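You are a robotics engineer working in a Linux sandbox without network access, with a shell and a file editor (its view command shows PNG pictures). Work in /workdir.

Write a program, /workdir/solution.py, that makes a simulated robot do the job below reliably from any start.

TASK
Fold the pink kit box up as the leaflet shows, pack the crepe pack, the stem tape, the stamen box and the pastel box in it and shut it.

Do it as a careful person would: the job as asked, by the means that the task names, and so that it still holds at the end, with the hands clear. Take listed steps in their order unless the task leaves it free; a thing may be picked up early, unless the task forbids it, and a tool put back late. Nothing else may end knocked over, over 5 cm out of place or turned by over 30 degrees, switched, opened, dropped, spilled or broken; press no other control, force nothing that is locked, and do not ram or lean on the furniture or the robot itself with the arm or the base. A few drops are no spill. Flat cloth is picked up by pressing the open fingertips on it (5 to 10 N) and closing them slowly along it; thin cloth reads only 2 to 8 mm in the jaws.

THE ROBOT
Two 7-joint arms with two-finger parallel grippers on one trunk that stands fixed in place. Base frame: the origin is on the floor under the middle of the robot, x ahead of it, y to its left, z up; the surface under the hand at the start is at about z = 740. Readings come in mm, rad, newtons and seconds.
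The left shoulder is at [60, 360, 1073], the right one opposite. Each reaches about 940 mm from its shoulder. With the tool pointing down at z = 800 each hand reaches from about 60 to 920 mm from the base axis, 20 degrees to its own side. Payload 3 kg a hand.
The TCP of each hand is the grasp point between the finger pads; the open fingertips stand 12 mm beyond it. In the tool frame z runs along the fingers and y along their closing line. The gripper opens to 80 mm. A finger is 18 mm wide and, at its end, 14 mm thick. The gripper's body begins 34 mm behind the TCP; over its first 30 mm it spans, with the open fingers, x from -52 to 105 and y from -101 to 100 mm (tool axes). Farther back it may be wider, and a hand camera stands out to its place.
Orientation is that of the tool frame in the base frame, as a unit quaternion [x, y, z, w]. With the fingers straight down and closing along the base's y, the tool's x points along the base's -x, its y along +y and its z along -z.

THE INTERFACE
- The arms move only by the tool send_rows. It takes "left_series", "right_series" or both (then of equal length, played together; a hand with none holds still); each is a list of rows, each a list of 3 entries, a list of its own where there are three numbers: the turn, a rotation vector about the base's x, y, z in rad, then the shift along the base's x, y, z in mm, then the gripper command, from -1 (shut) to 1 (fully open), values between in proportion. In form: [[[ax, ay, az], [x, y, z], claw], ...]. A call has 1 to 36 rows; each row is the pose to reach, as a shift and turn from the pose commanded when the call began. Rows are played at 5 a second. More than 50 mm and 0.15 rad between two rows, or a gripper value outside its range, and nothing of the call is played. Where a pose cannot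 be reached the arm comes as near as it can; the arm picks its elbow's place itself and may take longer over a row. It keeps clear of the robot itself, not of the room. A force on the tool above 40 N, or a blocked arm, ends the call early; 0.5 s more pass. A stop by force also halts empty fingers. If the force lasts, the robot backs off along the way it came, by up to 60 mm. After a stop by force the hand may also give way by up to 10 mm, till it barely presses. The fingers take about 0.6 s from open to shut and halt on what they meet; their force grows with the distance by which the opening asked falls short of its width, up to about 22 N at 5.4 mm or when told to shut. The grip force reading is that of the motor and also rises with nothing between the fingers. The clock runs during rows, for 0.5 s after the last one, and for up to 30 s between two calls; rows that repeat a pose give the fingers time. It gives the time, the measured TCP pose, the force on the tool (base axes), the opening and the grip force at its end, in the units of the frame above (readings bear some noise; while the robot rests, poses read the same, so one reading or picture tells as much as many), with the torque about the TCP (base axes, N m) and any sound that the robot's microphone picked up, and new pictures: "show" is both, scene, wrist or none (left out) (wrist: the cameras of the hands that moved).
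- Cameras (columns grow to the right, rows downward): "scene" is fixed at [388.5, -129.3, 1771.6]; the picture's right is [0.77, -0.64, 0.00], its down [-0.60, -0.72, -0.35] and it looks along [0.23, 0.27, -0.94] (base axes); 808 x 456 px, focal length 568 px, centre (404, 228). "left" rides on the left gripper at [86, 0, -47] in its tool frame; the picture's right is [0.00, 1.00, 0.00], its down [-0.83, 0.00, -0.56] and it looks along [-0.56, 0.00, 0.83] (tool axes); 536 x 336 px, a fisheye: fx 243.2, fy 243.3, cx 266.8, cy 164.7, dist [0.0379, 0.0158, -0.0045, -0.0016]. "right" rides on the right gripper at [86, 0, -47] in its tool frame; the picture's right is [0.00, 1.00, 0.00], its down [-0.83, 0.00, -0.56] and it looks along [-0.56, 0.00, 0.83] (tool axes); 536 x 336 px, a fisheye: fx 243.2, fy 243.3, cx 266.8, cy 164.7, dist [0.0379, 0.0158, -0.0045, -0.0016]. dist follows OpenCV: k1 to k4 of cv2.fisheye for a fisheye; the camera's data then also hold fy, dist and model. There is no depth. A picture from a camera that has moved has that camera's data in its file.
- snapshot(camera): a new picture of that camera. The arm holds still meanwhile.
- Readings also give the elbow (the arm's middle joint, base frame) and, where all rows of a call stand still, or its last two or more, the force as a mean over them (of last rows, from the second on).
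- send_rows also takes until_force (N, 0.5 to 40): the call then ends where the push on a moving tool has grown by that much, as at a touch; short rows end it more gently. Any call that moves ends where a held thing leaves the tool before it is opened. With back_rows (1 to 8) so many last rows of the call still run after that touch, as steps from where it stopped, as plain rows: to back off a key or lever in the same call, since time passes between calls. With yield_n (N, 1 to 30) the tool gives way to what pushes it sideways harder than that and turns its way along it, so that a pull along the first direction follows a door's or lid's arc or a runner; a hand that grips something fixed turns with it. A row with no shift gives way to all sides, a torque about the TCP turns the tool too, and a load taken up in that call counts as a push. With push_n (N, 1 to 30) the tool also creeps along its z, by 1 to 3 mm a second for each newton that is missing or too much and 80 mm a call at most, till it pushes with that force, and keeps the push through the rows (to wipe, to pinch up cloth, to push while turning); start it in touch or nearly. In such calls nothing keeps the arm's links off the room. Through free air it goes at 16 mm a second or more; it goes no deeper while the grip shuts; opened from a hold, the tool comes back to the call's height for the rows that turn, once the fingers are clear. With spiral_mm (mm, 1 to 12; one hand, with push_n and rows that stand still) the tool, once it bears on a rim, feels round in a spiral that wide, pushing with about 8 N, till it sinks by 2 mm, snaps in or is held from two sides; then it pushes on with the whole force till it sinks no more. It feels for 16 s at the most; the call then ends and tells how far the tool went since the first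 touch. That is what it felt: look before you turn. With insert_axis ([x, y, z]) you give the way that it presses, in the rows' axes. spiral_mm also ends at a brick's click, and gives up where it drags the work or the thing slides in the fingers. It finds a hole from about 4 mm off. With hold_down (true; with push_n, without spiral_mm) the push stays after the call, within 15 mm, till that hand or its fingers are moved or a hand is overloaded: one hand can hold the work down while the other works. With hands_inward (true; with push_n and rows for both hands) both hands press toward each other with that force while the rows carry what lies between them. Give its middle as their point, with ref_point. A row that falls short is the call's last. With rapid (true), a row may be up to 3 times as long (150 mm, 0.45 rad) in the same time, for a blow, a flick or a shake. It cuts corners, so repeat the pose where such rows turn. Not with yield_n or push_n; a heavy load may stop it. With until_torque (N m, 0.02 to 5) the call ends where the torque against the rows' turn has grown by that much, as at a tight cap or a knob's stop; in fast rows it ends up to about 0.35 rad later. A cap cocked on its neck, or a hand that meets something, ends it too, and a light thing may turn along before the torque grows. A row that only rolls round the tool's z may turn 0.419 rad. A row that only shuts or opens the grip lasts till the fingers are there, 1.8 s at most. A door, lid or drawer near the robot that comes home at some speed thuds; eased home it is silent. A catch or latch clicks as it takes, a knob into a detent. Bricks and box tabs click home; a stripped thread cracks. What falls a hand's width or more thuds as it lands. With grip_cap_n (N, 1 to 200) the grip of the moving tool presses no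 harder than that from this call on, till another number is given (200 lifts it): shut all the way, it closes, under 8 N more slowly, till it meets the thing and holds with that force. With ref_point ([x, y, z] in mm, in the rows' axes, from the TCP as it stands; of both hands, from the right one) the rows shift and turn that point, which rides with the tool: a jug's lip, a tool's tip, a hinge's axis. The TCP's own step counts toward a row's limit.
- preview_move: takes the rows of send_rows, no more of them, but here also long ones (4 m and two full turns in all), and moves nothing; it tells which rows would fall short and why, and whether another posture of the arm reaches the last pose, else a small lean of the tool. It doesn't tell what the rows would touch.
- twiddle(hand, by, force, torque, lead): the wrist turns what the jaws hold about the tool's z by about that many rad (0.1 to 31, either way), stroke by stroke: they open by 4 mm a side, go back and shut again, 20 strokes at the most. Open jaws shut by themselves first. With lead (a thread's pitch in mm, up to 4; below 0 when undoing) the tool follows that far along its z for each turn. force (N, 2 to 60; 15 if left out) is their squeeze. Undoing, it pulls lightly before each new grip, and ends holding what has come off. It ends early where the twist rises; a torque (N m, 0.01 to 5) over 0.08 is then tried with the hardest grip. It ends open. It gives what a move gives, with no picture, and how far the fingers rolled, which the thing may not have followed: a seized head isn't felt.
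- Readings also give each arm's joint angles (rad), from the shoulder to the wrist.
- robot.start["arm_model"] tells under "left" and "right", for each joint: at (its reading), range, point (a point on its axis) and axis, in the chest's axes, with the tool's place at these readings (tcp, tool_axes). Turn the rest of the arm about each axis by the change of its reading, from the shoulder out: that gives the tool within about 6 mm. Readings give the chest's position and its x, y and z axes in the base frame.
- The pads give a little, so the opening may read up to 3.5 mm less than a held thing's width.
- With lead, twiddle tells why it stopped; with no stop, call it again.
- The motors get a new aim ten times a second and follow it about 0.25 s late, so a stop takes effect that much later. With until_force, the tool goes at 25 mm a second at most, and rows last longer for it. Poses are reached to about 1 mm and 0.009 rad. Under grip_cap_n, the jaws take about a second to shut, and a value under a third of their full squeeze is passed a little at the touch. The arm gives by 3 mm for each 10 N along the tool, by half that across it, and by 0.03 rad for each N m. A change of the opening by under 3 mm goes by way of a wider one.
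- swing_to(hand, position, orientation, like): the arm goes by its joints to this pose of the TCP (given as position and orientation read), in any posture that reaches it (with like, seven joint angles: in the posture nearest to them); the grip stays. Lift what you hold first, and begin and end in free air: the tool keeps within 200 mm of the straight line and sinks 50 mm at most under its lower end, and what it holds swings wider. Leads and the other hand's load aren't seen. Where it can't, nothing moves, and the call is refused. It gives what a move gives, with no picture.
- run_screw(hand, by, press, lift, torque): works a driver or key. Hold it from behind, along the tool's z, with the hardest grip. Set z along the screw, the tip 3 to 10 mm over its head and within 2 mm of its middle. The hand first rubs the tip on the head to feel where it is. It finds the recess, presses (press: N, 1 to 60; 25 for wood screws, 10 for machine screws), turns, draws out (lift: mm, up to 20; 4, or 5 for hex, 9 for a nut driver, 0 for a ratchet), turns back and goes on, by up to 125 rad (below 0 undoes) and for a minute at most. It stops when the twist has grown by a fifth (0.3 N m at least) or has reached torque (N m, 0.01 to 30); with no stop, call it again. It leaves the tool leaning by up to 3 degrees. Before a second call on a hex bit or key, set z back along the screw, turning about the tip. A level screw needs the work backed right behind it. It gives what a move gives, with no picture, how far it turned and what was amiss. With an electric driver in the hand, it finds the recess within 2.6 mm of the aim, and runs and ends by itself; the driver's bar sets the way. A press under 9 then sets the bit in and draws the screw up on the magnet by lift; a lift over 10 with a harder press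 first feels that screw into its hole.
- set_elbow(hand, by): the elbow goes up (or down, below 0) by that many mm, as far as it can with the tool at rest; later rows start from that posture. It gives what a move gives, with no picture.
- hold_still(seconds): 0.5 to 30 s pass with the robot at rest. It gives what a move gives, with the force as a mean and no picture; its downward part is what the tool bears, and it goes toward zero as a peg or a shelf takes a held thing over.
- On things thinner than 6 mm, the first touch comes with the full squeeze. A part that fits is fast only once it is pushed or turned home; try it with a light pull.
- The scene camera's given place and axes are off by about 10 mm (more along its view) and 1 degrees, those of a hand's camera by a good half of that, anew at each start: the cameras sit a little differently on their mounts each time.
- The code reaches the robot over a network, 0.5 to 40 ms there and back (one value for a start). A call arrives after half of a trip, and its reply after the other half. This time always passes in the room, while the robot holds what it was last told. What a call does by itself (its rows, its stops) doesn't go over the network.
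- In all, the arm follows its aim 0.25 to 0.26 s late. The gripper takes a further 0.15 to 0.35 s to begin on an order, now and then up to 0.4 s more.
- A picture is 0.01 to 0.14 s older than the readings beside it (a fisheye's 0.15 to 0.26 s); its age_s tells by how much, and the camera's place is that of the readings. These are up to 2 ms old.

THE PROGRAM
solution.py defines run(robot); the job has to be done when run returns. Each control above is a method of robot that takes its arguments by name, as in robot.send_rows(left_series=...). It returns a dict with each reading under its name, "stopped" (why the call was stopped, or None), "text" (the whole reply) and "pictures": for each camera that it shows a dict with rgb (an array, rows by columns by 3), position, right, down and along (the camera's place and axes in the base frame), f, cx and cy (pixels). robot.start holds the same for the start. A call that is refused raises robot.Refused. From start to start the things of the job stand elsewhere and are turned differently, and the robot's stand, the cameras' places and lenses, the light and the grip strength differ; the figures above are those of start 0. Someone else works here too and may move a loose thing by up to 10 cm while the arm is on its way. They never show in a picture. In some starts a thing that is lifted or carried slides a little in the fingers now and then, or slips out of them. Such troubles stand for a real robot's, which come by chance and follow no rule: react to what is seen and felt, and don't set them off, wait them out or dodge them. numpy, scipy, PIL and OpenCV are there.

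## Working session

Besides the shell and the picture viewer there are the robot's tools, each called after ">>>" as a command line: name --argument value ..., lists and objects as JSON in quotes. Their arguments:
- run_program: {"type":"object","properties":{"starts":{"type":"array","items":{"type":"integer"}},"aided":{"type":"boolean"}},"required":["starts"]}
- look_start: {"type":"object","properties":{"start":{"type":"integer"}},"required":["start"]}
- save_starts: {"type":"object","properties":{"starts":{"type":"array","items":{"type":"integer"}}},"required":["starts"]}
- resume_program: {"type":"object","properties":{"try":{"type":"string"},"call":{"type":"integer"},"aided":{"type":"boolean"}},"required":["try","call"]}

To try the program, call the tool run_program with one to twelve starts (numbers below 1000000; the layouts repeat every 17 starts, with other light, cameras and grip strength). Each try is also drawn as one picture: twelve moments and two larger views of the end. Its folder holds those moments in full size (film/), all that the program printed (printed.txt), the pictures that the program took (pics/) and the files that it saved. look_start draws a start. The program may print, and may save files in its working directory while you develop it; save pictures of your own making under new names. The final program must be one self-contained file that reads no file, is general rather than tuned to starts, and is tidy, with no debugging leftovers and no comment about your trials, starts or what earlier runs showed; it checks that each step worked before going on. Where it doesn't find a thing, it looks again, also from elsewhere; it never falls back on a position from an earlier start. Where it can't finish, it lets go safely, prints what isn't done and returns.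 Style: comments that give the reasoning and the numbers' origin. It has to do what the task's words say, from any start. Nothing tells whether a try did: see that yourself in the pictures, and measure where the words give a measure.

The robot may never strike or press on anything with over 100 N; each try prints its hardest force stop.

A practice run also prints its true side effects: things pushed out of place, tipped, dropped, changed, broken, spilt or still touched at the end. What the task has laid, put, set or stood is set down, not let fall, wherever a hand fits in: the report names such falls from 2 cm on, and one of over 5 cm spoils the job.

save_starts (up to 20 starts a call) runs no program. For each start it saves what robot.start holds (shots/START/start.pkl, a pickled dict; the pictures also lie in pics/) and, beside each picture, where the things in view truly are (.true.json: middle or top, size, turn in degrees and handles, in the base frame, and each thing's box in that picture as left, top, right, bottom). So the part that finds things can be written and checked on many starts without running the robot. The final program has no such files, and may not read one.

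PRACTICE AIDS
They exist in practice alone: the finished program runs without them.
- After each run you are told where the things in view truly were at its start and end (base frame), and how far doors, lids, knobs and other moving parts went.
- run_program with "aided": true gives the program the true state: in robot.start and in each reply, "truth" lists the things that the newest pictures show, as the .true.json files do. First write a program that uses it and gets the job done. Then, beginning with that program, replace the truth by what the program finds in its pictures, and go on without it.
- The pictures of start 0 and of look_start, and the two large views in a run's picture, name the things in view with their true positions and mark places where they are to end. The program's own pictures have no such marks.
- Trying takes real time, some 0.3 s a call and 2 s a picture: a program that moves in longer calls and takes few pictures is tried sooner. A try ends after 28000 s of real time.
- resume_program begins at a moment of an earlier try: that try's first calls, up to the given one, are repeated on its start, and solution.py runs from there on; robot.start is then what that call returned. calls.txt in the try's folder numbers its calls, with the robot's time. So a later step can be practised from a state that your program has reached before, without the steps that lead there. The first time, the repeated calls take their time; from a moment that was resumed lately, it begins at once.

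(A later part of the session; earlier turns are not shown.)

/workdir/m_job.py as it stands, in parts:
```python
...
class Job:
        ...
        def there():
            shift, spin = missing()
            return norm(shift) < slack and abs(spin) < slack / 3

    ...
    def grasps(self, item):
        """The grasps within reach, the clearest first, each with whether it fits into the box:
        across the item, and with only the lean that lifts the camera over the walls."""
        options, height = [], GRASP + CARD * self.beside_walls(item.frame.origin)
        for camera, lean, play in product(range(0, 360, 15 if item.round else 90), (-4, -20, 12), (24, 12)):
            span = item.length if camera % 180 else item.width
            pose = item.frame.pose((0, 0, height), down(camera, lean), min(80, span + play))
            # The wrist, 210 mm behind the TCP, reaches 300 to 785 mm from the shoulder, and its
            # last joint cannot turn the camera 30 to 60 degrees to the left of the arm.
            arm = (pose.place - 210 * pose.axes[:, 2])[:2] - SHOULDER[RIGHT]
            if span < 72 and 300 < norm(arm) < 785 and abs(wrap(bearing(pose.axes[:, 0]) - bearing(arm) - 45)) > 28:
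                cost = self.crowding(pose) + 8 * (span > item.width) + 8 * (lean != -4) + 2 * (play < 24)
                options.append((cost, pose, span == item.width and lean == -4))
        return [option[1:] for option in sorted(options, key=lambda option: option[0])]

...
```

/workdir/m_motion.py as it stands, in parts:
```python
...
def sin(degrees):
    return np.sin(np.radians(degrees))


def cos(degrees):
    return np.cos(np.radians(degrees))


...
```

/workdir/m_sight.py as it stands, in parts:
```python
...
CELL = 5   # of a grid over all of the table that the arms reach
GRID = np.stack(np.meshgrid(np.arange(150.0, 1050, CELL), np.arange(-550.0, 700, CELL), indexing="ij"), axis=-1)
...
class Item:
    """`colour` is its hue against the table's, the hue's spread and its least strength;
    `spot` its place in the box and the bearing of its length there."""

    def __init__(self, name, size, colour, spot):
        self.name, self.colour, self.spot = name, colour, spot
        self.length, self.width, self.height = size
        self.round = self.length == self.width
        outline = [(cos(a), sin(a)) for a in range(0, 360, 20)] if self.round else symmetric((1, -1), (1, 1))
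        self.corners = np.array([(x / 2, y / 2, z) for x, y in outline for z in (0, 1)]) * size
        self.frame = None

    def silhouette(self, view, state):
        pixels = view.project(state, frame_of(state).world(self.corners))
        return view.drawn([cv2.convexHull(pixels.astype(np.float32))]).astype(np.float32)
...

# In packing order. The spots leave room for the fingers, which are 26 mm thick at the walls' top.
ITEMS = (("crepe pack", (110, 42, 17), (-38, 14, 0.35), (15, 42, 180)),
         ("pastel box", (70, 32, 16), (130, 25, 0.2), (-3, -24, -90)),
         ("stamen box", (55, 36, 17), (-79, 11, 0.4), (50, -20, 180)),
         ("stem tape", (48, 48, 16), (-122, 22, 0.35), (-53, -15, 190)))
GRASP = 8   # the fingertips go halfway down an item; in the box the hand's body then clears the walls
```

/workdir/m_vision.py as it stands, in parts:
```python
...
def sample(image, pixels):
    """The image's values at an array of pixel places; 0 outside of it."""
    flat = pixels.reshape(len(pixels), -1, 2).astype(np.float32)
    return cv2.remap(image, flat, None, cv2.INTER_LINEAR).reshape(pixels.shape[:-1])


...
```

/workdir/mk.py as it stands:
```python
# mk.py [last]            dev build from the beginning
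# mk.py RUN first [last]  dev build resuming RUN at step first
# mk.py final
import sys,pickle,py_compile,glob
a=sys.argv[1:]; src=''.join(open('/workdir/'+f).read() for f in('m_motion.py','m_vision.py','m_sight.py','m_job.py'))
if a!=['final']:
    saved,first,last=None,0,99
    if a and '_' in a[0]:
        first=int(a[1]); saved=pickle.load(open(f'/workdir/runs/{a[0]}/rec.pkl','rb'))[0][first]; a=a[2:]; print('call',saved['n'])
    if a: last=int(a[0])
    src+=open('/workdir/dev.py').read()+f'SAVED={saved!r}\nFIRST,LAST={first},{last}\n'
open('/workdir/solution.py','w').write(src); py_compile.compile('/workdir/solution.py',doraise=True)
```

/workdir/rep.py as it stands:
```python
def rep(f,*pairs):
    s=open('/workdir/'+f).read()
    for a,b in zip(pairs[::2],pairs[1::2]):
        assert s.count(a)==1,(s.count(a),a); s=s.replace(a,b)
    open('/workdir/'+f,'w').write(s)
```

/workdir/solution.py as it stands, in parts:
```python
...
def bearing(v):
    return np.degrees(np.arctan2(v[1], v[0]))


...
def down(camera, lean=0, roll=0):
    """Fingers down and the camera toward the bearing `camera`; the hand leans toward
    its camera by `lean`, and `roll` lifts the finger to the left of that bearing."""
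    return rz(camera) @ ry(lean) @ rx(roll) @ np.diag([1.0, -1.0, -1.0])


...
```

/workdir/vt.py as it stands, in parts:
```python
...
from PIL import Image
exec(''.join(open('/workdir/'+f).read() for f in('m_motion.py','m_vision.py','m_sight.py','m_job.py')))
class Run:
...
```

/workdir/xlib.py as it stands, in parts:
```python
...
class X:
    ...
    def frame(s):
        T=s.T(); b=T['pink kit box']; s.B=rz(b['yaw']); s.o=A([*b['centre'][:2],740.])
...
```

>>> run_program --starts '[102,103,104,105,106,107]'

```text
start 102: the program ran to its end; ended at 1247 s after 609 calls; force stops 0; side effects: none; picture: runs/050_start102/film.png
truly, at the start (base frame, mm): pink kit box middle [522.0, 206.0, 741.0], turned 34.0 degrees; crepe pack middle [540.0, -92.0, 748.0], turned -94.0 degrees; pink kit box inside top [521.0, 208.0, 743.0], turned 34.0 degrees; stem tape middle [672.0, -89.0, 748.0], turned 32.0 degrees; stamen box middle [692.0, -177.0, 748.0], turned 21.0 degrees; pastel box middle [855.0, -106.0, 748.0], turned -90.0 degrees; pink kit box front wall middle [582.0, 118.0, 741.0], turned to -0.0 degrees (shut 90.0, open 0.0); pink kit box left side middle [424.0, 141.0, 741.0], turned to 0.0 degrees (shut 90.0, open 0.0); pink kit box back wall middle [461.0, 295.0, 741.0], turned to -0.0 degrees (shut 90.0, open 0.0); pink kit box wall top middle [598.0, 94.0, 741.0], turned to -0.0 degrees (shut 90.0, open 0.0); pink kit box right side middle [619.0, 272.0, 741.0], turned to 0.0 degrees (shut 90.0, open 0.0); pink kit box left front ear middle [485.0, 52.0, 741.0], turned to -0.0 degrees (shut 90.0, open 0.0); pink kit box inner wall middle [614.0, 70.0, 741.0], turned to -0.0 degrees (shut 90.0, open 0.0); pink kit box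 right front ear middle [679.0, 183.0, 741.0], turned to -0.0 degrees (shut 90.0, open 0.0); pink kit box left back ear middle [365.0, 229.0, 741.0], turned to 0.0 degrees (shut 90.0, open 0.0); pink kit box right back ear middle [559.0, 360.0, 741.0], turned to 0.0 degrees (shut 90.0, open 0.0)
truly, at the end (base frame, mm): pink kit box middle [473.0, 165.0, 742.0], turned 10.0 degrees; pink kit box wall top middle [487.0, 88.0, 792.0], turned to 95.0 degrees (shut 90.0, open 0.0); pink kit box front wall middle [488.0, 85.0, 767.0], turned to 89.5 degrees (shut 90.0, open 0.0); pink kit box inner wall middle [486.0, 92.0, 767.0], turned to 84.2 degrees (shut 90.0, open 0.0); pink kit box back wall middle [459.0, 245.0, 767.0], turned to 90.5 degrees (shut 90.0, open 0.0); pink kit box left side middle [383.0, 149.0, 767.0], turned to 89.8 degrees (shut 90.0, open 0.0); pink kit box left lid wing middle [387.0, 152.0, 770.0], turned to 90.7 degrees (shut 90.0, open 0.0); pink kit box lid middle [472.0, 170.0, 789.0], turned to 91.8 degrees (shut 90.0, open 0.0); pink kit box right side middle [563.0, 182.0, 767.0], turned to 89.8 degrees (shut 90.0, open 0.0)
truly, parts that move: pink kit box front wall turns from 90 (shut) to 0 (open) degrees: -0 at the start, -0 to 90.5 on the way, 89.5 at the end; pink kit box left side turns from 90 (shut) to 0 (open) degrees: 0 at the start, 0 to 143.5 on the way, 89.8 at the end; pink kit box back wall turns from 90 (shut) to 0 (open) degrees: -0 at the start, -2.5 to 90.5 on the way, 90.5 at the end; pink kit box wall top turns from 90 (shut) to 0 (open) degrees: -0 at the start, -0 to 150.3 on the way, 95 at the end; pink kit box right side turns from 90 (shut) to 0 (open) degrees: 0 at the start, -0.1 to 145.4 on the way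, 89.8 at the end; pink kit box left front ear turns from 90 (shut) to 0 (open) degrees: -0 at the start, -20.5 to 147.4 on the way, 89.6 at the end; pink kit box inner wall turns from 90 (shut) to 0 (open) degrees: -0 at the start, -0 to 108.7 on the way, 84.2 at the end; pink kit box right front ear turns from 90 (shut) to 0 (open) degrees: -0 at the start, -25.8 to 147.5 on the way, 89.6 at the end
Looking again: the edge of the right side is not felt.
Looking again: the pastel box is not between the fingers.
The box is folded, packed and shut.

start 103: the program ran to its end; ended at 1215 s after 594 calls; force stops 0; side effects: none; picture: runs/050_start103/film.png
truly, at the start (base frame, mm): pink kit box middle [512.0, 208.0, 741.0], turned 108.0 degrees; crepe pack middle [611.0, 34.0, 748.0], turned 13.0 degrees; pink kit box inside top [511.0, 207.0, 743.0], turned 108.0 degrees; stem tape middle [722.0, -107.0, 748.0], turned 178.0 degrees; stamen box middle [781.0, 42.0, 748.0], turned 78.0 degrees; pastel box middle [564.0, -74.0, 748.0], turned 124.0 degrees; pink kit box right side middle [476.0, 319.0, 741.0], turned to 0.0 degrees (shut 90.0, open 0.0); pink kit box right back ear middle [374.0, 286.0, 741.0], turned to 0.0 degrees (shut 90.0, open 0.0); pink kit box back wall middle [410.0, 175.0, 741.0], turned to -0.0 degrees (shut 90.0, open 0.0); pink kit box right front ear middle [578.0, 352.0, 741.0], turned to -0.0 degrees (shut 90.0, open 0.0); pink kit box front wall middle [614.0, 241.0, 741.0], turned to -0.0 degrees (shut 90.0, open 0.0); pink kit box wall top middle [642.0, 250.0, 741.0], turned to -0.0 degrees (shut 90.0, open 0.0); pink kit box left side middle [548.0, 96.0, 741.0], turned to -0.0 degrees (shut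 90.0, open 0.0); pink kit box inner wall middle [669.0, 259.0, 741.0], turned to -0.0 degrees (shut 90.0, open 0.0); pink kit box right lid wing middle [277.0, 244.0, 741.0], turned to 0.0 degrees (shut 90.0, open 0.0); pink kit box left back ear middle [447.0, 64.0, 741.0], turned to 0.0 degrees (shut 90.0, open 0.0)
truly, at the end (base frame, mm): pink kit box wall top middle [483.0, 89.0, 792.0], turned to 95.0 degrees (shut 90.0, open 0.0); pink kit box front wall middle [484.0, 86.0, 767.0], turned to 89.5 degrees (shut 90.0, open 0.0); pink kit box inner wall middle [483.0, 93.0, 767.0], turned to 84.2 degrees (shut 90.0, open 0.0); pink kit box lid flap middle [482.0, 96.0, 766.0], turned to 88.7 degrees (shut 90.0, open 0.0); pink kit box back wall middle [456.0, 246.0, 767.0], turned to 90.4 degrees (shut 90.0, open 0.0); pink kit box left side middle [380.0, 151.0, 767.0], turned to 89.8 degrees (shut 90.0, open 0.0); pink kit box left lid wing middle [385.0, 154.0, 770.0], turned to 93.1 degrees (shut 90.0, open 0.0); pink kit box lid middle [469.0, 171.0, 790.0], turned to 91.6 degrees (shut 90.0, open 0.0)
truly, parts that move: pink kit box right side turns from 90 (shut) to 0 (open) degrees: 0 at the start, -0.1 to 144.5 on the way, 89.8 at the end; pink kit box right back ear turns from 90 (shut) to 0 (open) degrees: 0 at the start, -23.3 to 147.1 on the way, 89.9 at the end; pink kit box back wall turns from 90 (shut) to 0 (open) degrees: -0 at the start, -3.6 to 90.5 on the way, 90.4 at the end; pink kit box right front ear turns from 90 (shut) to 0 (open) degrees: -0 at the start, -23.3 to 147.6 on the way, 89.6 at the end; pink kit box front wall turns from 90 (shut) to 0 (open) degrees: -0 at the start, -0 to 90.5 on the way, 89.5 at the end; pink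 kit box wall top turns from 90 (shut) to 0 (open) degrees: -0 at the start, -0 to 152.4 on the way, 95 at the end; pink kit box left side turns from 90 (shut) to 0 (open) degrees: -0 at the start, -0 to 143.9 on the way, 89.8 at the end; pink kit box inner wall turns from 90 (shut) to 0 (open) degrees: -0 at the start, -0 to 110 on the way, 84.2 at the end
Looking again: the fingers meet something beside the crepe pack.
The box is folded, packed and shut.

start 104: the program ran to its end; ended at 1200 s after 587 calls; force stops 0; side effects: none; picture: runs/050_start104/film.png
truly, at the start (base frame, mm): pink kit box middle [605.0, 191.0, 741.0], turned 32.0 degrees; crepe pack middle [509.0, -184.0, 748.0], turned 84.0 degrees; pink kit box inside top [605.0, 192.0, 743.0], turned 32.0 degrees; stem tape middle [750.0, -182.0, 748.0], turned 102.0 degrees; stamen box middle [574.0, -74.0, 748.0], turned 16.0 degrees; pastel box middle [734.0, -47.0, 748.0], turned 77.0 degrees; pink kit box back wall middle [548.0, 281.0, 741.0], turned to -0.0 degrees (shut 90.0, open 0.0); pink kit box left back ear middle [450.0, 218.0, 741.0], turned to 0.0 degrees (shut 90.0, open 0.0); pink kit box left side middle [506.0, 128.0, 741.0], turned to 0.0 degrees (shut 90.0, open 0.0); pink kit box lid middle [494.0, 368.0, 741.0], turned to 0.0 degrees (shut 90.0, open 0.0); pink kit box left lid wing middle [402.0, 313.0, 741.0], turned to 0.0 degrees (shut 90.0, open 0.0); pink kit box front wall middle [663.0, 100.0, 741.0], turned to -0.0 degrees (shut 90.0, open 0.0); pink kit box left front ear middle [564.0, 37.0, 741.0], turned to -0.0 degrees (shut 90.0, open 0.0); pink kit box right back ear middle [647.0, 344.0, 741.0], turned to 0.0 degrees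 (shut 90.0, open 0.0); pink kit box right side middle [704.0, 253.0, 741.0], turned to 0.0 degrees (shut 90.0, open 0.0); pink kit box wall top middle [678.0, 76.0, 741.0], turned to -0.0 degrees (shut 90.0, open 0.0)
truly, at the end (base frame, mm): pink kit box middle [479.0, 170.0, 741.0], turned 12.0 degrees; pink kit box inside top [478.0, 172.0, 743.0], turned 12.0 degrees; pink kit box wall top middle [495.0, 93.0, 792.0], turned to 92.3 degrees (shut 90.0, open 0.0); pink kit box front wall middle [496.0, 90.0, 767.0], turned to 89.5 degrees (shut 90.0, open 0.0); pink kit box inner wall middle [494.0, 97.0, 767.0], turned to 86.9 degrees (shut 90.0, open 0.0); pink kit box lid flap middle [494.0, 100.0, 765.0], turned to 88.4 degrees (shut 90.0, open 0.0); pink kit box back wall middle [462.0, 250.0, 767.0], turned to 90.5 degrees (shut 90.0, open 0.0); pink kit box left side middle [389.0, 151.0, 767.0], turned to 89.5 degrees (shut 90.0, open 0.0); pink kit box lid middle [478.0, 174.0, 789.0], turned to 91.9 degrees (shut 90.0, open 0.0)
truly, parts that move: pink kit box back wall turns from 90 (shut) to 0 (open) degrees: -0 at the start, -0.3 to 90.5 on the way, 90.5 at the end; pink kit box left back ear turns from 90 (shut) to 0 (open) degrees: 0 at the start, -20.5 to 146.4 on the way, 90 at the end; pink kit box left side turns from 90 (shut) to 0 (open) degrees: 0 at the start, 0 to 143.5 on the way, 89.5 at the end; pink kit box lid turns from 90 (shut) to 0 (open) degrees: 0 at the start, -0.7 to 91.9 on the way, 91.9 at the end; pink kit box left lid wing turns from 90 (shut) to 0 (open) degrees: 0 at the start, 0 to 154.4 on the way, 92.1 at the end; pink kit box front wall turns from 90 (shut) to 0 (open) degrees: -0 at the start, -0 to 90.5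 on the way, 89.5 at the end; pink kit box left front ear turns from 90 (shut) to 0 (open) degrees: -0 at the start, -20.6 to 146.9 on the way, 89.6 at the end; pink kit box right back ear turns from 90 (shut) to 0 (open) degrees: 0 at the start, -25.6 to 147.1 on the way, 90 at the end
Looking again: the box has moved.
Looking again: the pastel box is not where it was seen.
The box is folded, packed and shut.

start 105: the program ran to its end; ended at 1236 s after 603 calls; force stops 1, the hardest at 40 N; side effects: none; picture: runs/050_start105/film.png
truly, at the start (base frame, mm): pink kit box middle [687.0, 181.0, 741.0], turned 6.0 degrees; crepe pack middle [700.0, -131.0, 748.0], turned -78.0 degrees; pink kit box inside top [687.0, 183.0, 743.0], turned 6.0 degrees; stem tape middle [498.0, -167.0, 748.0], turned 178.0 degrees; stamen box middle [808.0, -77.0, 748.0], turned -85.0 degrees; pastel box middle [575.0, -84.0, 748.0], turned -96.0 degrees; pink kit box left side middle [571.0, 169.0, 741.0], turned to 0.0 degrees (shut 90.0, open 0.0); pink kit box left back ear middle [560.0, 275.0, 741.0], turned to 0.0 degrees (shut 90.0, open 0.0); pink kit box left front ear middle [583.0, 62.0, 741.0], turned to -0.0 degrees (shut 90.0, open 0.0); pink kit box left lid wing middle [558.0, 381.0, 741.0], turned to 0.0 degrees (shut 90.0, open 0.0); pink kit box back wall middle [676.0, 288.0, 741.0], turned to -0.0 degrees (shut 90.0, open 0.0); pink kit box front wall middle [699.0, 75.0, 741.0], turned to -0.0 degrees (shut 90.0, open 0.0); pink kit box lid middle [665.0, 389.0, 741.0], turned to 0.0 degrees (shut 90.0, open 0.0); pink kit box wall top middle [702.0, 46.0, 741.0], turned to -0.0 degrees (shut 90.0, open 0.0); pink kit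 box inner wall middle [705.0, 18.0, 741.0], turned to -0.0 degrees (shut 90.0, open 0.0); pink kit box right side middle [804.0, 194.0, 741.0], turned to 0.0 degrees (shut 90.0, open 0.0)
truly, at the end (base frame, mm): pink kit box wall top middle [488.0, 87.0, 792.0], turned to 95.0 degrees (shut 90.0, open 0.0); pink kit box front wall middle [489.0, 83.0, 767.0], turned to 89.5 degrees (shut 90.0, open 0.0); pink kit box inner wall middle [488.0, 90.0, 767.0], turned to 84.1 degrees (shut 90.0, open 0.0); pink kit box back wall middle [458.0, 244.0, 767.0], turned to 90.4 degrees (shut 90.0, open 0.0); pink kit box left side middle [384.0, 147.0, 767.0], turned to 89.8 degrees (shut 90.0, open 0.0); pink kit box lid middle [473.0, 168.0, 789.0], turned to 92.1 degrees (shut 90.0, open 0.0)
truly, parts that move: pink kit box left side turns from 90 (shut) to 0 (open) degrees: 0 at the start, 0 to 145.3 on the way, 89.8 at the end; pink kit box left back ear turns from 90 (shut) to 0 (open) degrees: 0 at the start, -25.3 to 147.2 on the way, 89.9 at the end; pink kit box left front ear turns from 90 (shut) to 0 (open) degrees: -0 at the start, -25.4 to 147.7 on the way, 89.6 at the end; pink kit box left lid wing turns from 90 (shut) to 0 (open) degrees: 0 at the start, 0 to 156.1 on the way, 93.3 at the end; pink kit box back wall turns from 90 (shut) to 0 (open) degrees: -0 at the start, -3.6 to 90.5 on the way, 90.4 at the end; pink kit box front wall turns from 90 (shut) to 0 (open) degrees: -0 at the start, -0 to 90.5 on the way, 89.5 at the end; pink kit box lid turns from 90 (shut) to 0 (open) degrees: 0 at the start, -0.6 to 92.1 on the way, 92.1 at the end; pink kit box wall top turns from 90 (shut) to 0 (open) degrees: -0 at the start, -0 to 149.6 on the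 way, 95 at the end
Looking again: an arm has met something.
The box is folded, packed and shut.

start 106: the program ran to its end; ended at 1166 s after 566 calls; force stops 0; side effects: none; picture: runs/050_start106/film.png
truly, at the start (base frame, mm): pink kit box middle [597.0, 272.0, 742.0], turned 55.0 degrees; crepe pack middle [772.0, -125.0, 748.0], turned 99.0 degrees; pink kit box inside top [595.0, 273.0, 743.0], turned 55.0 degrees; stem tape middle [620.0, -99.0, 748.0], turned 132.0 degrees; stamen box middle [503.0, -174.0, 748.0], turned -55.0 degrees; pastel box middle [557.0, 10.0, 748.0], turned 133.0 degrees; pink kit box left back ear middle [442.0, 238.0, 742.0], turned to 0.0 degrees (shut 90.0, open 0.0); pink kit box back wall middle [509.0, 334.0, 742.0], turned to -0.0 degrees (shut 90.0, open 0.0); pink kit box left lid wing middle [362.0, 308.0, 742.0], turned to 0.0 degrees (shut 90.0, open 0.0); pink kit box lid middle [426.0, 393.0, 741.0], turned to 0.0 degrees (shut 90.0, open 0.0); pink kit box left side middle [529.0, 176.0, 742.0], turned to -0.0 degrees (shut 90.0, open 0.0); pink kit box lid flap middle [347.0, 449.0, 741.0], turned to -0.0 degrees (shut 90.0, open 0.0); pink kit box right back ear middle [577.0, 429.0, 742.0], turned to 0.0 degrees (shut 90.0, open 0.0); pink kit box right lid wing middle [485.0, 482.0, 742.0], turned to 0.0 degrees (shut 90.0, open 0.0); pink kit box left front ear middle [617.0, 114.0, 742.0], turned to 0.0 degrees (shut 90.0, open 0.0); pink kit box right side middle [665.0, 368.0, 742.0], turned to -0.0 degrees (shut 90.0, open 0.0)
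truly, at the end (base frame, mm): pink kit box inside top [474.0, 167.0, 743.0], turned 11.0 degrees; pink kit box wall top middle [489.0, 88.0, 792.0], turned to 95.0 degrees (shut 90.0, open 0.0); pink kit box front wall middle [489.0, 85.0, 767.0], turned to 89.5 degrees (shut 90.0, open 0.0); pink kit box inner wall middle [488.0, 92.0, 767.0], turned to 84.2 degrees (shut 90.0, open 0.0); pink kit box lid flap middle [487.0, 95.0, 765.0], turned to 88.2 degrees (shut 90.0, open 0.0); pink kit box back wall middle [459.0, 245.0, 767.0], turned to 90.4 degrees (shut 90.0, open 0.0); pink kit box left side middle [384.0, 148.0, 767.0], turned to 89.8 degrees (shut 90.0, open 0.0); pink kit box left lid wing middle [389.0, 151.0, 769.0], turned to 93.5 degrees (shut 90.0, open 0.0); pink kit box lid middle [473.0, 170.0, 789.0], turned to 92.0 degrees (shut 90.0, open 0.0)
truly, parts that move: pink kit box left back ear turns from 90 (shut) to 0 (open) degrees: 0 at the start, -23.3 to 147.3 on the way, 90 at the end; pink kit box back wall turns from 90 (shut) to 0 (open) degrees: -0 at the start, -4.1 to 90.5 on the way, 90.4 at the end; pink kit box left lid wing turns from 90 (shut) to 0 (open) degrees: 0 at the start, 0 to 156.4 on the way, 93.5 at the end; pink kit box lid turns from 90 (shut) to 0 (open) degrees: 0 at the start, -0.6 to 92 on the way, 92 at the end; pink kit box left side turns from 90 (shut) to 0 (open) degrees: -0 at the start, -0 to 144.5 on the way, 89.8 at the end; pink kit box lid flap turns from 90 (shut) to 0 (open) degrees: -0 at the start, -0 to 133.3 on the way, 88.2 at the end; pink kit box right back ear turns from 90 (shut) to 0 (open) degrees: 0 at the start, -23.3 to 147.8 on the way, 90 at the end; pink kit box right lid wing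 turns from 90 (shut) to 0 (open) degrees: 0 at the start, 0 to 101.7 on the way, 87.9 at the end
solution.py:525: RuntimeWarning: overflow encountered in scalar multiply
  return CELL * sample(room, (points[:, 1::-1] - GRID[0, 0, ::-1]) / CELL).min()
The box is folded, packed and shut.

start 107: the program ran to its end; ended at 1244 s after 605 calls; force stops 0; side effects: none; picture: runs/050_start107/film.png
truly, at the start (base frame, mm): pink kit box middle [624.0, 191.0, 741.0], turned 9.0 degrees; crepe pack middle [627.0, -161.0, 748.0], turned -179.0 degrees; pink kit box inside top [624.0, 193.0, 743.0], turned 9.0 degrees; stem tape middle [781.0, -48.0, 748.0], turned 124.0 degrees; stamen box middle [673.0, -61.0, 748.0], turned 94.0 degrees; pastel box middle [518.0, -107.0, 748.0], turned -112.0 degrees; pink kit box lid middle [590.0, 398.0, 741.0], turned to 0.0 degrees (shut 90.0, open 0.0); pink kit box back wall middle [607.0, 297.0, 741.0], turned to -0.0 degrees (shut 90.0, open 0.0); pink kit box left lid wing middle [484.0, 383.0, 741.0], turned to 0.0 degrees (shut 90.0, open 0.0); pink kit box right lid wing middle [695.0, 418.0, 741.0], turned to 0.0 degrees (shut 90.0, open 0.0); pink kit box left back ear middle [491.0, 277.0, 741.0], turned to 0.0 degrees (shut 90.0, open 0.0); pink kit box right back ear middle [722.0, 316.0, 741.0], turned to 0.0 degrees (shut 90.0, open 0.0); pink kit box lid flap middle [574.0, 494.0, 741.0], turned to 0.0 degrees (shut 90.0, open 0.0); pink kit box left side middle [509.0, 172.0, 741.0], turned to 0.0 degrees (shut 90.0, open 0.0); pink kit box left front ear middle [527.0, 66.0, 741.0], turned to -0.0 degrees (shut 90.0, open 0.0); pink kit box right side middle [740.0, 211.0, 741.0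], turned to 0.0 degrees (shut 90.0, open 0.0)
truly, at the end (base frame, mm): pink kit box inside top [474.0, 166.0, 743.0], turned 10.0 degrees; pink kit box wall top middle [489.0, 87.0, 792.0], turned to 94.7 degrees (shut 90.0, open 0.0); pink kit box front wall middle [490.0, 84.0, 767.0], turned to 89.5 degrees (shut 90.0, open 0.0); pink kit box inner wall middle [488.0, 91.0, 767.0], turned to 84.5 degrees (shut 90.0, open 0.0); pink kit box back wall middle [460.0, 244.0, 767.0], turned to 90.5 degrees (shut 90.0, open 0.0); pink kit box left side middle [385.0, 148.0, 767.0], turned to 89.8 degrees (shut 90.0, open 0.0); pink kit box left lid wing middle [389.0, 151.0, 769.0], turned to 91.9 degrees (shut 90.0, open 0.0); pink kit box lid middle [474.0, 169.0, 789.0], turned to 92.0 degrees (shut 90.0, open 0.0)
truly, parts that move: pink kit box lid turns from 90 (shut) to 0 (open) degrees: 0 at the start, -0.6 to 92 on the way, 92 at the end; pink kit box back wall turns from 90 (shut) to 0 (open) degrees: -0 at the start, -3.7 to 90.5 on the way, 90.5 at the end; pink kit box left lid wing turns from 90 (shut) to 0 (open) degrees: 0 at the start, 0 to 153.9 on the way, 91.9 at the end; pink kit box right lid wing turns from 90 (shut) to 0 (open) degrees: 0 at the start, 0 to 100 on the way, 87.9 at the end; pink kit box left back ear turns from 90 (shut) to 0 (open) degrees: 0 at the start, -18.2 to 147 on the way, 90 at the end; pink kit box right back ear turns from 90 (shut) to 0 (open) degrees: 0 at the start, -27.1 to 145.1 on the way, 90 at the end; pink kit box lid flap turns from 90 (shut) to 0 (open) degrees: 0 at the start, 0 to 135.4 on the way, 88.2 at the end; pink kit box left side turns from 90 (shut) to 0 (open) degrees: 0 at the start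, 0 to 142.6 on the way, 89.8 at the end
Looking again: the stem tape is not between the fingers.
The box is folded, packed and shut.
```

View /workdir/runs/050_start102/film.png

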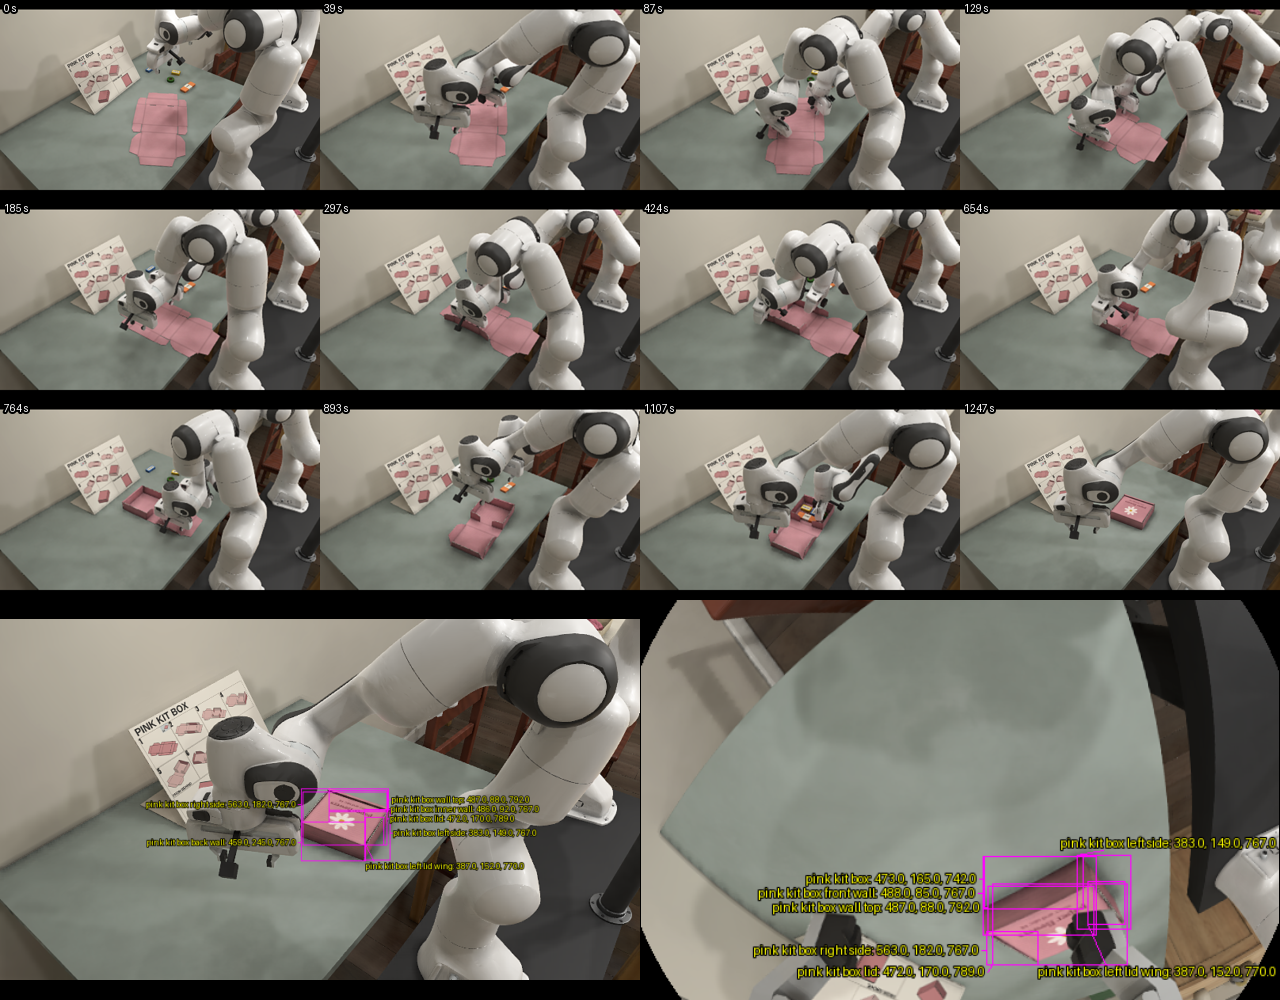

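```bash
cd /workdir; ls runs/050_start102 runs/050_start102/film; ls runs/050_start102/pics | tail -14; tail -n 5 runs/050_start102/calls.txt | cut -c1-200; cat mont.py; grep -n -i "stop\|limit" runs/050_start105/calls.txt | cut -c1-200 | head
```

```text
runs/050_start102:
calls.txt
film
film.png
pics
printed.txt
solution.py

runs/050_start102/film:
00_0s.png
01_39s.png
02_87s.png
03_129s.png
04_185s.png
05_297s.png
06_424s.png
07_654s.png
08_764s.png
09_893s.png
10_1107s.png
11_1247s.png
604_right.json
604_right.png
615_right.json
615_right.png
618_right.json
618_right.png
621_right.json
621_right.png
626_left.json
626_left.png
664_left.json
664_left.png
665_right.json
665_right.png
604 1240.2 s snapshot
605 1241.6 s send_rows
606 1242.3 s send_rows
607 1243.0 s send_rows
608 1246.6 s send_rows
import sys
from PIL import Image
# usage: mont.py out cols scale rot files...
out,cols,sc,rot=sys.argv[1],int(sys.argv[2]),float(sys.argv[3]),int(sys.argv[4])
ims=[Image.open(f).convert('RGB').rotate(rot,expand=True) for f in sys.argv[5:]]
ims=[m.resize((int(m.width*sc),int(m.height*sc)),Image.LANCZOS) for m in ims]
w=max(m.width for m in ims);h=max(m.height for m in ims)
W=Image.new('RGB',(w*cols,h*((len(ims)+cols-1)//cols)))
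for i,m in enumerate(ims): W.paste(m,(w*(i%cols),h*(i//cols)))
W.save(out)
```

```bash
cd /workdir; cat > ends.py <<'E'
import sys,glob,json,numpy as np
from PIL import Image,ImageDraw
runs=sorted(d for p in sys.argv[1:] for d in glob.glob(f'runs/{p}*'))
W=Image.new('RGB',(3*520,200*((len(runs)+2)//3)))
for i,d in enumerate(runs):
    P=sorted(glob.glob(d+'/pics/*.png'),key=lambda f:int(f.split('/')[-1].split('_')[0]))
    # last triple of right-hand pictures = last survey
    k=max(k for k in range(len(P)-2) if all('right' in f for f in P[k:k+3]))
    for j,f in enumerate((P[k],P[-1])):
        im=Image.open(f).convert('RGB').crop((150,50,390,235)).resize((260,200),Image.LANCZOS)
        ImageDraw.Draw(im).text((3,3),d.split('start')[1],fill='yellow'); W.paste(im,(520*(i%3)+260*j,200*(i//3)))
W.save('ends.png')
E
python ends.py 050
python - <<'E'
from rep import rep
rep('m_sight.py','''        return CELL * sample(room, (points[:, 1::-1] - GRID[0, 0, ::-1]) / CELL).min()
''','''        return CELL * float(sample(room, (points[:, 1::-1] - GRID[0, 0, ::-1]) / CELL).min())
''')
E
```

```text
(no output)
```

View /workdir/ends.png

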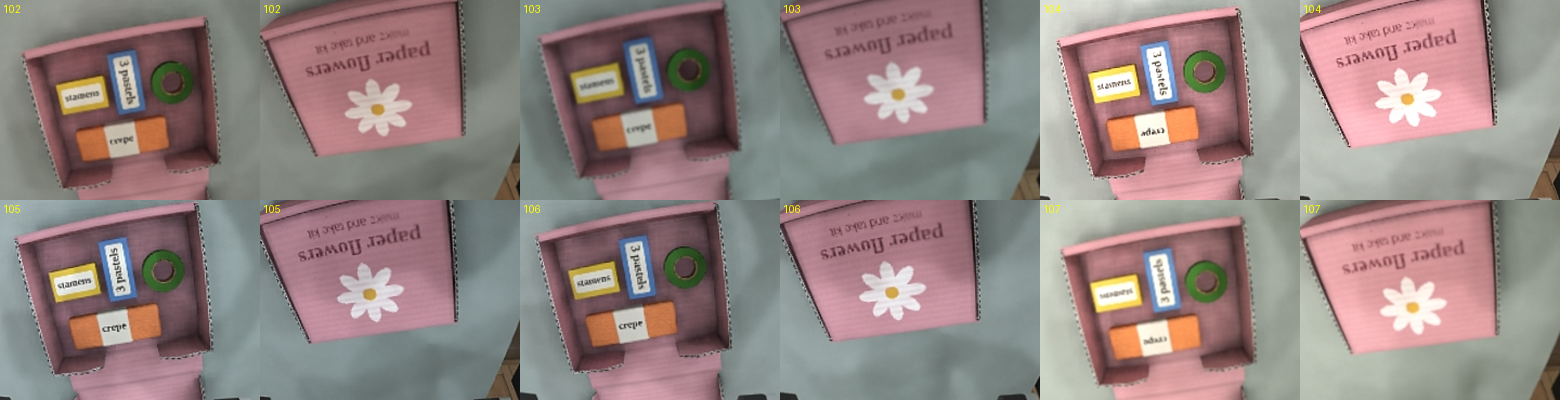

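```bash
cd /workdir; cat > lay.py <<'E'
import numpy as np,sys
from scipy.optimize import differential_evolution
from multiprocessing import Pool
S={'crepe':(110,42),'tape':(48,48),'stamen':(55,36),'pastel':(70,32)}
def rect(x,y,a,l,w):
    c,s=np.cos(np.radians(a)),np.sin(np.radians(a)); return (np.array([x,y]),np.array([[c,s],[-s,c]]),np.array([l/2,w/2]))
C=np.array([[1,1],[1,-1],[-1,1],[-1,-1]])
def cor(r): return r[0]+(C*r[2])@r[1]
def pd(r,p):
    q=abs((p-r[0])@r[1].T)-r[2]; return np.linalg.norm(np.maximum(q,0),axis=-1)+np.minimum(q.max(-1),0)
def gap(a,b):
    if len(a)==2: a,b=b,a
    if len(b)==2: return pd(a,b[0])-b[1]
    sep=-1e9
    for r,o in((a,b),(b,a)):
        q=(cor(o)-r[0])@r[1].T; sep=max(sep,(q.min(0)-r[2]).max(),(-q.max(0)-r[2]).max())
    return sep if sep<0 else min(pd(a,cor(b)).min(),pd(b,cor(a)).min())
WALLS=[rect(139,0,0,100,400),rect(-139,0,0,100,400),rect(0,-123,0,400,100),rect(82,79,0,100,6),rect(-82,79,0,100,6)]
def gaps(order,v):
    out={};put=[]
    for n,(x,y,a) in zip(order,np.reshape(v,(-1,3))):
        l,w=S[n]; r=rect(x,y,a,l,w); sh=(r[0],24) if n=='tape' else r
        c=r[0]+24*C if n=='tape' else cor(r)
        out[n,'lim']=min((c-(-86,-70)).min(),((86,76)-c).min())-3
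        for s in(1,-1):
            f=lambda t,wd:rect(*(r[0]+s*r[1][1]*(w/2+t/2)),a,wd,t)
            out[n,'wall',s]=min(gap(f(30,20),W) for W in WALLS)
            for m,o in put: out[n,'f',m,s]=gap(f(20.5,18),o)+2
        for m,o in put: out[n,m]=gap(sh,o)-3
        put.append((n,sh))
    return out
O=['crepe','tape','stamen','pastel']
def cost(v):
    g=np.array(list(gaps(O,v).values())); m=g.min(); return -(m-np.log(np.exp(-(g-m)).sum()))
def go(seed):
    from scipy.optimize import minimize
    r=np.random.default_rng(seed); v=np.c_[r.uniform(-50,50,(4,2)),r.uniform(0,180,4)].ravel()
    x=minimize(lambda v:np.sum(np.minimum(np.array(list(gaps(O,v).values()))-8,0)**2),v,method='L-BFGS-B',options=dict(maxiter=60)).x
    if cost(x)<4: x=minimize(cost,x,method='BFGS',options=dict(maxiter=80)).x
    return min(gaps(O,x).values()),x
if __name__=='__main__':
    g=gaps(['crepe','pastel','stamen','tape'],[15,42,180,-3,-24,-90,50,-20,180,-53,-15,190]); print('now',sorted((round(v,1),k) for k,v in g.items())[:5])
    R=sorted(Pool().map(go,range(200)),key=lambda r:-r[0])
    for m,x in R[:12]: print(round(m,1),[(round(a),round(b),round(c%180)) for a,b,c in x.reshape(-1,3)])
E
nproc; OMP_NUM_THREADS=1 timeout 550 python lay.py
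```

```text
2
now [(np.float64(3.1), ('tape', 'wall', 1)), (np.float64(4.5), ('stamen', 'f', 'crepe', -1)), (np.float64(5.0), ('stamen', 'wall', 1)), (np.float64(5.5), ('stamen', 'lim')), (np.int64(6), ('tape', 'lim'))]
```

```bash
cd /workdir; cat > lay2.py <<'E'
# vectorised annealing over many chains
import numpy as np,sys
S={'crepe':(110,42),'tape':(48,48),'stamen':(55,36),'pastel':(70,32)}
C=np.array([[1,1],[1,-1],[-1,1],[-1,-1]])[:,:,None]
def rect(p,u,l,w): return (p,u,l/2,w/2,p+u*(C[:,0]*l/2+1j*C[:,1]*w/2))
def pd(r,p):
    q=(p-r[0])/r[1]; a,b=abs(q.real)-r[2],abs(q.imag)-r[3]; return np.hypot(np.maximum(a,0),np.maximum(b,0))+np.minimum(np.maximum(a,b),0)
def gap(a,b):
    if len(a)==2: a,b=b,a
    if len(b)==2: return pd(a,b[0])-b[1]
    s=[]
    for r,o in((a,b),(b,a)):
        q=(o[4]-r[0])*np.conj(r[1]); s+=[q.real.min(0)-r[2],-q.real.max(0)-r[2],q.imag.min(0)-r[3],-q.imag.max(0)-r[3]]
    return np.max(s,0)
EARS=[rect(np.array([x+79j]),np.array([1+0j]),100,6) for x in(82,-82)]
def inbox(c,x,y0,y1): return np.min([x-abs(c.real),c.imag-y0,y1-c.imag],(0,1))
def gaps(order,v):
    out={};put=[]
    for i,n in enumerate(order):
        p,u=v[3*i]+1j*v[3*i+1],np.exp(1j*np.radians(v[3*i+2]))
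        l,w=S[n]; r=rect(p,u,l,w); sh=(p,24) if n=='tape' else r
        out[n,'lim']=inbox(rect(p,1,48,48)[4] if n=='tape' else r[4],86,-70,76)-3
        for s in(1,-1):
            f=lambda t,wd:rect(p+s*1j*u*(w/2+t/2),u,wd,t)
            F=f(30,20); out[n,'wall',s]=np.min([inbox(F[4],89,-73,200)]+[gap(F,W) for W in EARS],0)
            F=f(20.5,18)
            for m,o in put: out[n,'f',m,s]=gap(F,o)+2
        for m,o in put: out[n,m]=gap(sh,o)-3
        put.append((n,sh))
    return out
O=['crepe','tape','stamen','pastel']
def cost(v): return (np.minimum(np.array(list(gaps(O,v).values()))-8,0)**2).sum(0)**.5
if __name__=='__main__':
  for free in(0,1):
    N=1500;r=np.random.default_rng(0); v=r.uniform(-50,50,(12,N)); v[2::3]=90*r.integers(0,2,(4,N)); c=cost(v)
    m=np.ones((12,1)); m[[2,8,11]]=free; m[5]=3
    for T in np.geomspace(4,.01,5000):
        w=v+r.normal(size=v.shape)*m*(r.random(v.shape)<.25)*6*T**.5; d=cost(w); k=d<c-T*np.log(r.random(N)); v[:,k]=w[:,k]; c[k]=d[k]
    g=np.array(list(gaps(O,v).values())).min(0); last=-9;n=0
    for i in np.argsort(c):
        if c[i]>last+.4 and n<5: last=c[i];n+=1; print(free,round(c[i],1),round(g[i],1),[(round(a),round(b),round(e%180)) for a,b,e in v[:,i].reshape(-1,3)],flush=True)
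  v=np.array([15,42,180,-3,-24,-90,50,-20,180,-53,-15,190.])[:,None]; O=['crepe','pastel','stamen','tape']; print('now',cost(v))
E
OMP_NUM_THREADS=1 timeout 550 python lay2.py
```

```text
0 13.9 0.2 [(-17, 47, 0), (59, 2, 176), (13, -35, 90), (-46, -18, 0)]
0 14.5 -0.4 [(17, 47, 0), (-59, 2, 4), (-14, -34, 90), (41, -21, 90)]
0 15.3 1.1 [(19, 51, 0), (-14, -41, 99), (36, -7, 90), (-47, 7, 0)]
0 15.7 0.9 [(15, 51, 0), (56, -15, 0), (-54, 4, 0), (-5, -27, 90)]
0 16.3 -2.1 [(-17, 47, 0), (61, 7, 176), (-39, -26, 90), (15, -27, 90)]
1 12.6 -0.1 [(22, 40, 10), (-59, 15, 180), (-20, -31, 77), (41, -24, 47)]
1 13.0 -0.1 [(-22, 40, 170), (59, 16, 0), (19, -34, 90), (-43, -20, 180)]
1 13.4 -0.4 [(22, 41, 9), (-59, 15, 179), (-18, -33, 95), (42, -26, 133)]
1 13.9 1.0 [(16, 51, 180), (-16, -41, 101), (-52, 6, 180), (37, -16, 82)]
1 14.3 1.2 [(-19, 50, 180), (11, -40, 95), (-44, -14, 29), (47, 7, 180)]
now [7.80500119]
```

```bash
cd /workdir; python - <<'E'
s=open('lay2.py').read()
s=s.replace("rect(p+s*1j*u*(w/2+t/2),u,wd,t)","rect(p+u*v[12+i]*(n!='tape')+s*1j*u*(w/2+t/2),u,wd,t)")
s=s.replace("**2).sum(0)**.5","**2).sum(0)**.5+.03*abs(v[12:]).sum(0)+np.maximum(abs(v[12:])-np.array([[20],[0],[14],[22]]),0).sum(0)")
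s=s.replace("v=r.uniform(-50,50,(12,N)); v[2::3]=90*r.integers(0,2,(4,N))","v=r.uniform(-50,50,(16,N)); v[12:]*=.3; v[2:12:3]=90*r.integers(0,2,(4,N))").replace("np.ones((12,1))","np.ones((16,1))")
s=s.replace("v[:,i].reshape(-1,3)],flush","v[:12,i].reshape(-1,3)],np.round(v[12:,i]*np.where(v[2:12:3,i]%360<180,1,-1)),flush").replace("-15,190.])","-15,190.,0,0,0,0])").replace("for free in(0,1)","for free in(0,)").replace("N=1500","N=2500").replace("n<5","n<8").replace('last+.4','last+.25')
open('lay3.py','w').write(s)
E
OMP_NUM_THREADS=1 timeout 570 python lay3.py
```

```text
0 6.2 5.8 [(-8, 46, 0), (53, -9, 161), (-49, -17, 0), (4, -26, 90)] [  0.   0.  -0. -22.]
0 9.2 4.8 [(14, 47, 0), (-54, -8, 14), (36, -10, 90), (-6, -27, 90)] [ -0.   0.   0. -22.]
0 9.4 4.5 [(15, 47, 0), (-55, -6, 6), (-4, -35, 90), (38, -17, 90)] [-1. -0. -7. 22.]
0 10.5 2.8 [(15, 49, 0), (-15, -40, 83), (48, -17, 0), (-40, 6, 0)] [ -0.  -0.   0. -15.]
0 10.7 2.7 [(12, 49, 0), (-22, -40, 75), (32, -10, 90), (-41, 6, 0)] [ -1.  -0.   3. -19.]
0 11.2 4.3 [(-34, 13, 90), (28, -39, 112), (23, 51, 0), (42, 9, 0)] [-0.  0. -9. 22.]
0 11.4 3.7 [(34, 13, 90), (-28, -39, 69), (-50, 11, 0), (-31, 52, 0)] [ -2.   0. -13.  22.]
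0 11.9 1.3 [(-25, 49, 0), (58, 15, 180), (18, -34, 90), (-43, -14, 0)] [11. -0. -0. -0.]
now [7.80500119]
```

```bash
cd /workdir; python - <<'E'
from rep import rep
rep('m_sight.py','''    """`colour` is its hue against the table's, the hue's spread and its least strength;
    `spot` its place in the box and the bearing of its length there."""

    def __init__(self, name, size, colour, spot):
        self.name, self.colour, self.spot = name, colour, spot
''','''    """`colour` is its hue against the table's, the hue's spread and its least strength. The fingers
    take it `off_middle` along its length; `spot` is their place in the box, and that length's bearing."""

    def __init__(self, name, size, colour, spot, off_middle=0):
        self.name, self.colour, self.spot, self.off_middle = name, colour, spot, off_middle
''','''# In packing order. The spots leave room for the fingers, which are 26 mm thick at the walls' top.
ITEMS = (("crepe pack", (110, 42, 17), (-38, 14, 0.35), (15, 42, 180)),
         ("pastel box", (70, 32, 16), (130, 25, 0.2), (-3, -24, -90)),
         ("stamen box", (55, 36, 17), (-79, 11, 0.4), (50, -20, 180)),
         ("stem tape", (48, 48, 16), (-122, 22, 0.35), (-53, -15, 190)))
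''','''# In the task's order. The spots leave 4 mm or more round the fingers, which are 26 mm thick at
# the walls' top. The last item goes between two others, so it is held by the end that juts out.
ITEMS = (("crepe pack", (110, 42, 17), (-38, 14, 0.35), (8, 46, 180)),
         ("stem tape", (48, 48, 16), (-122, 22, 0.35), (-53, -9, 199)),
         ("stamen box", (55, 36, 17), (-79, 11, 0.4), (49, -17, 180)),
         ("pastel box", (70, 32, 16), (130, 25, 0.2), (-4, -48, -90), 22))
''')
rep('m_job.py','''            pose = item.frame.pose((0, 0, height), down(camera, lean), min(80, span + play))
''','''            point = item.off_middle * cos(camera), 0, height
            pose = item.frame.pose(point, down(camera, lean), min(80, span + play))
''')
E
python mk.py 048_start27 13; sed -i 's/300 < norm(arm) < 785/300 < norm(arm) < 785/' solution.py
```

```text
call 428
```

>>> resume_program --try "048_start27" --call 428 --aided true

```text
start 27: the program ran to its end; ended at 1194 s after 160 calls; force stops 1, the hardest at 40 N; side effects: none; picture: runs/051_start27/film.png
truly, at the start (base frame, mm): pink kit box middle [544.0, 242.0, 741.0], turned 15.0 degrees; crepe pack middle [454.0, -173.0, 748.0], turned 82.0 degrees; pink kit box inside top [543.0, 244.0, 743.0], turned 15.0 degrees; stem tape middle [639.0, -7.0, 748.0], turned 92.0 degrees; stamen box middle [697.0, -186.0, 748.0], turned -143.0 degrees; pastel box middle [818.0, -116.0, 748.0], turned 144.0 degrees; pink kit box right side middle [657.0, 272.0, 741.0], turned to 0.0 degrees (shut 90.0, open 0.0); pink kit box back wall middle [516.0, 346.0, 741.0], turned to -0.0 degrees (shut 90.0, open 0.0); pink kit box right back ear middle [630.0, 375.0, 741.0], turned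 to 0.0 degrees (shut 90.0, open 0.0); pink kit box front wall middle [571.0, 138.0, 741.0], turned to -0.0 degrees (shut 90.0, open 0.0); pink kit box right front ear middle [684.0, 168.0, 741.0], turned to -0.0 degrees (shut 90.0, open 0.0); pink kit box left side middle [430.0, 212.0, 741.0], turned to 0.0 degrees (shut 90.0, open 0.0); pink kit box wall top middle [578.0, 110.0, 741.0], turned to -0.0 degrees (shut 90.0, open 0.0); pink kit box left back ear middle [403.0, 316.0, 741.0], turned to 0.0 degrees (shut 90.0, open 0.0); pink kit box lid middle [490.0, 444.0, 741.0], turned to 0.0 degrees (shut 90.0, open 0.0); pink kit box inner wall middle [586.0, 83.0, 741.0], turned to -0.0 degrees (shut 90.0, open 0.0)
truly, at the end (base frame, mm): pink kit box middle [472.0, 163.0, 742.0], turned 12.0 degrees; pink kit box inside top [472.0, 165.0, 743.0], turned 12.0 degrees; pink kit box wall top middle [488.0, 86.0, 792.0], turned to 95.1 degrees (shut 90.0, open 0.0); pink kit box front wall middle [489.0, 83.0, 767.0], turned to 89.5 degrees (shut 90.0, open 0.0); pink kit box inner wall middle [487.0, 90.0, 767.0], turned to 84.1 degrees (shut 90.0, open 0.0); pink kit box lid flap middle [487.0, 93.0, 766.0], turned to 88.7 degrees (shut 90.0, open 0.0); pink kit box back wall middle [456.0, 243.0, 767.0], turned to 90.5 degrees (shut 90.0, open 0.0); pink kit box left side middle [383.0, 145.0, 767.0], turned to 89.8 degrees (shut 90.0, open 0.0); pink kit box left lid wing middle [388.0, 148.0, 770.0], turned to 92.7 degrees (shut 90.0, open 0.0); pink kit box lid middle [471.0, 168.0, 790.0], turned to 91.6 degrees (shut 90.0, open 0.0)
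truly, parts that move: pink kit box right side turns from 90 (shut) to 0 (open) degrees: 0 at the start, 0 to 144.6 on the way, 89.8 at the end; pink kit box back wall turns from 90 (shut) to 0 (open) degrees: -0 at the start, -0.3 to 90.5 on the way, 90.5 at the end; pink kit box right back ear turns from 90 (shut) to 0 (open) degrees: 0 at the start, -23.6 to 146.9 on the way, 86.8 at the end; pink kit box front wall turns from 90 (shut) to 0 (open) degrees: -0 at the start, -0 to 90.6 on the way, 89.5 at the end; pink kit box right front ear turns from 90 (shut) to 0 (open) degrees: -0 at the start, -23.6 to 148 on the way, 89.6 at the end; pink kit box left side turns from 90 (shut) to 0 (open) degrees: 0 at the start, 0 to 142.5 on the way, 89.8 at the end; pink kit box wall top turns from 90 (shut) to 0 (open) degrees: -0 at the start, -0 to 150.6 on the way, 95.1 at the end; pink kit box left back ear turns from 90 (shut) to 0 (open) degrees: 0 at the start, -17.7 to 147.7 on the way, 90 at the end
```

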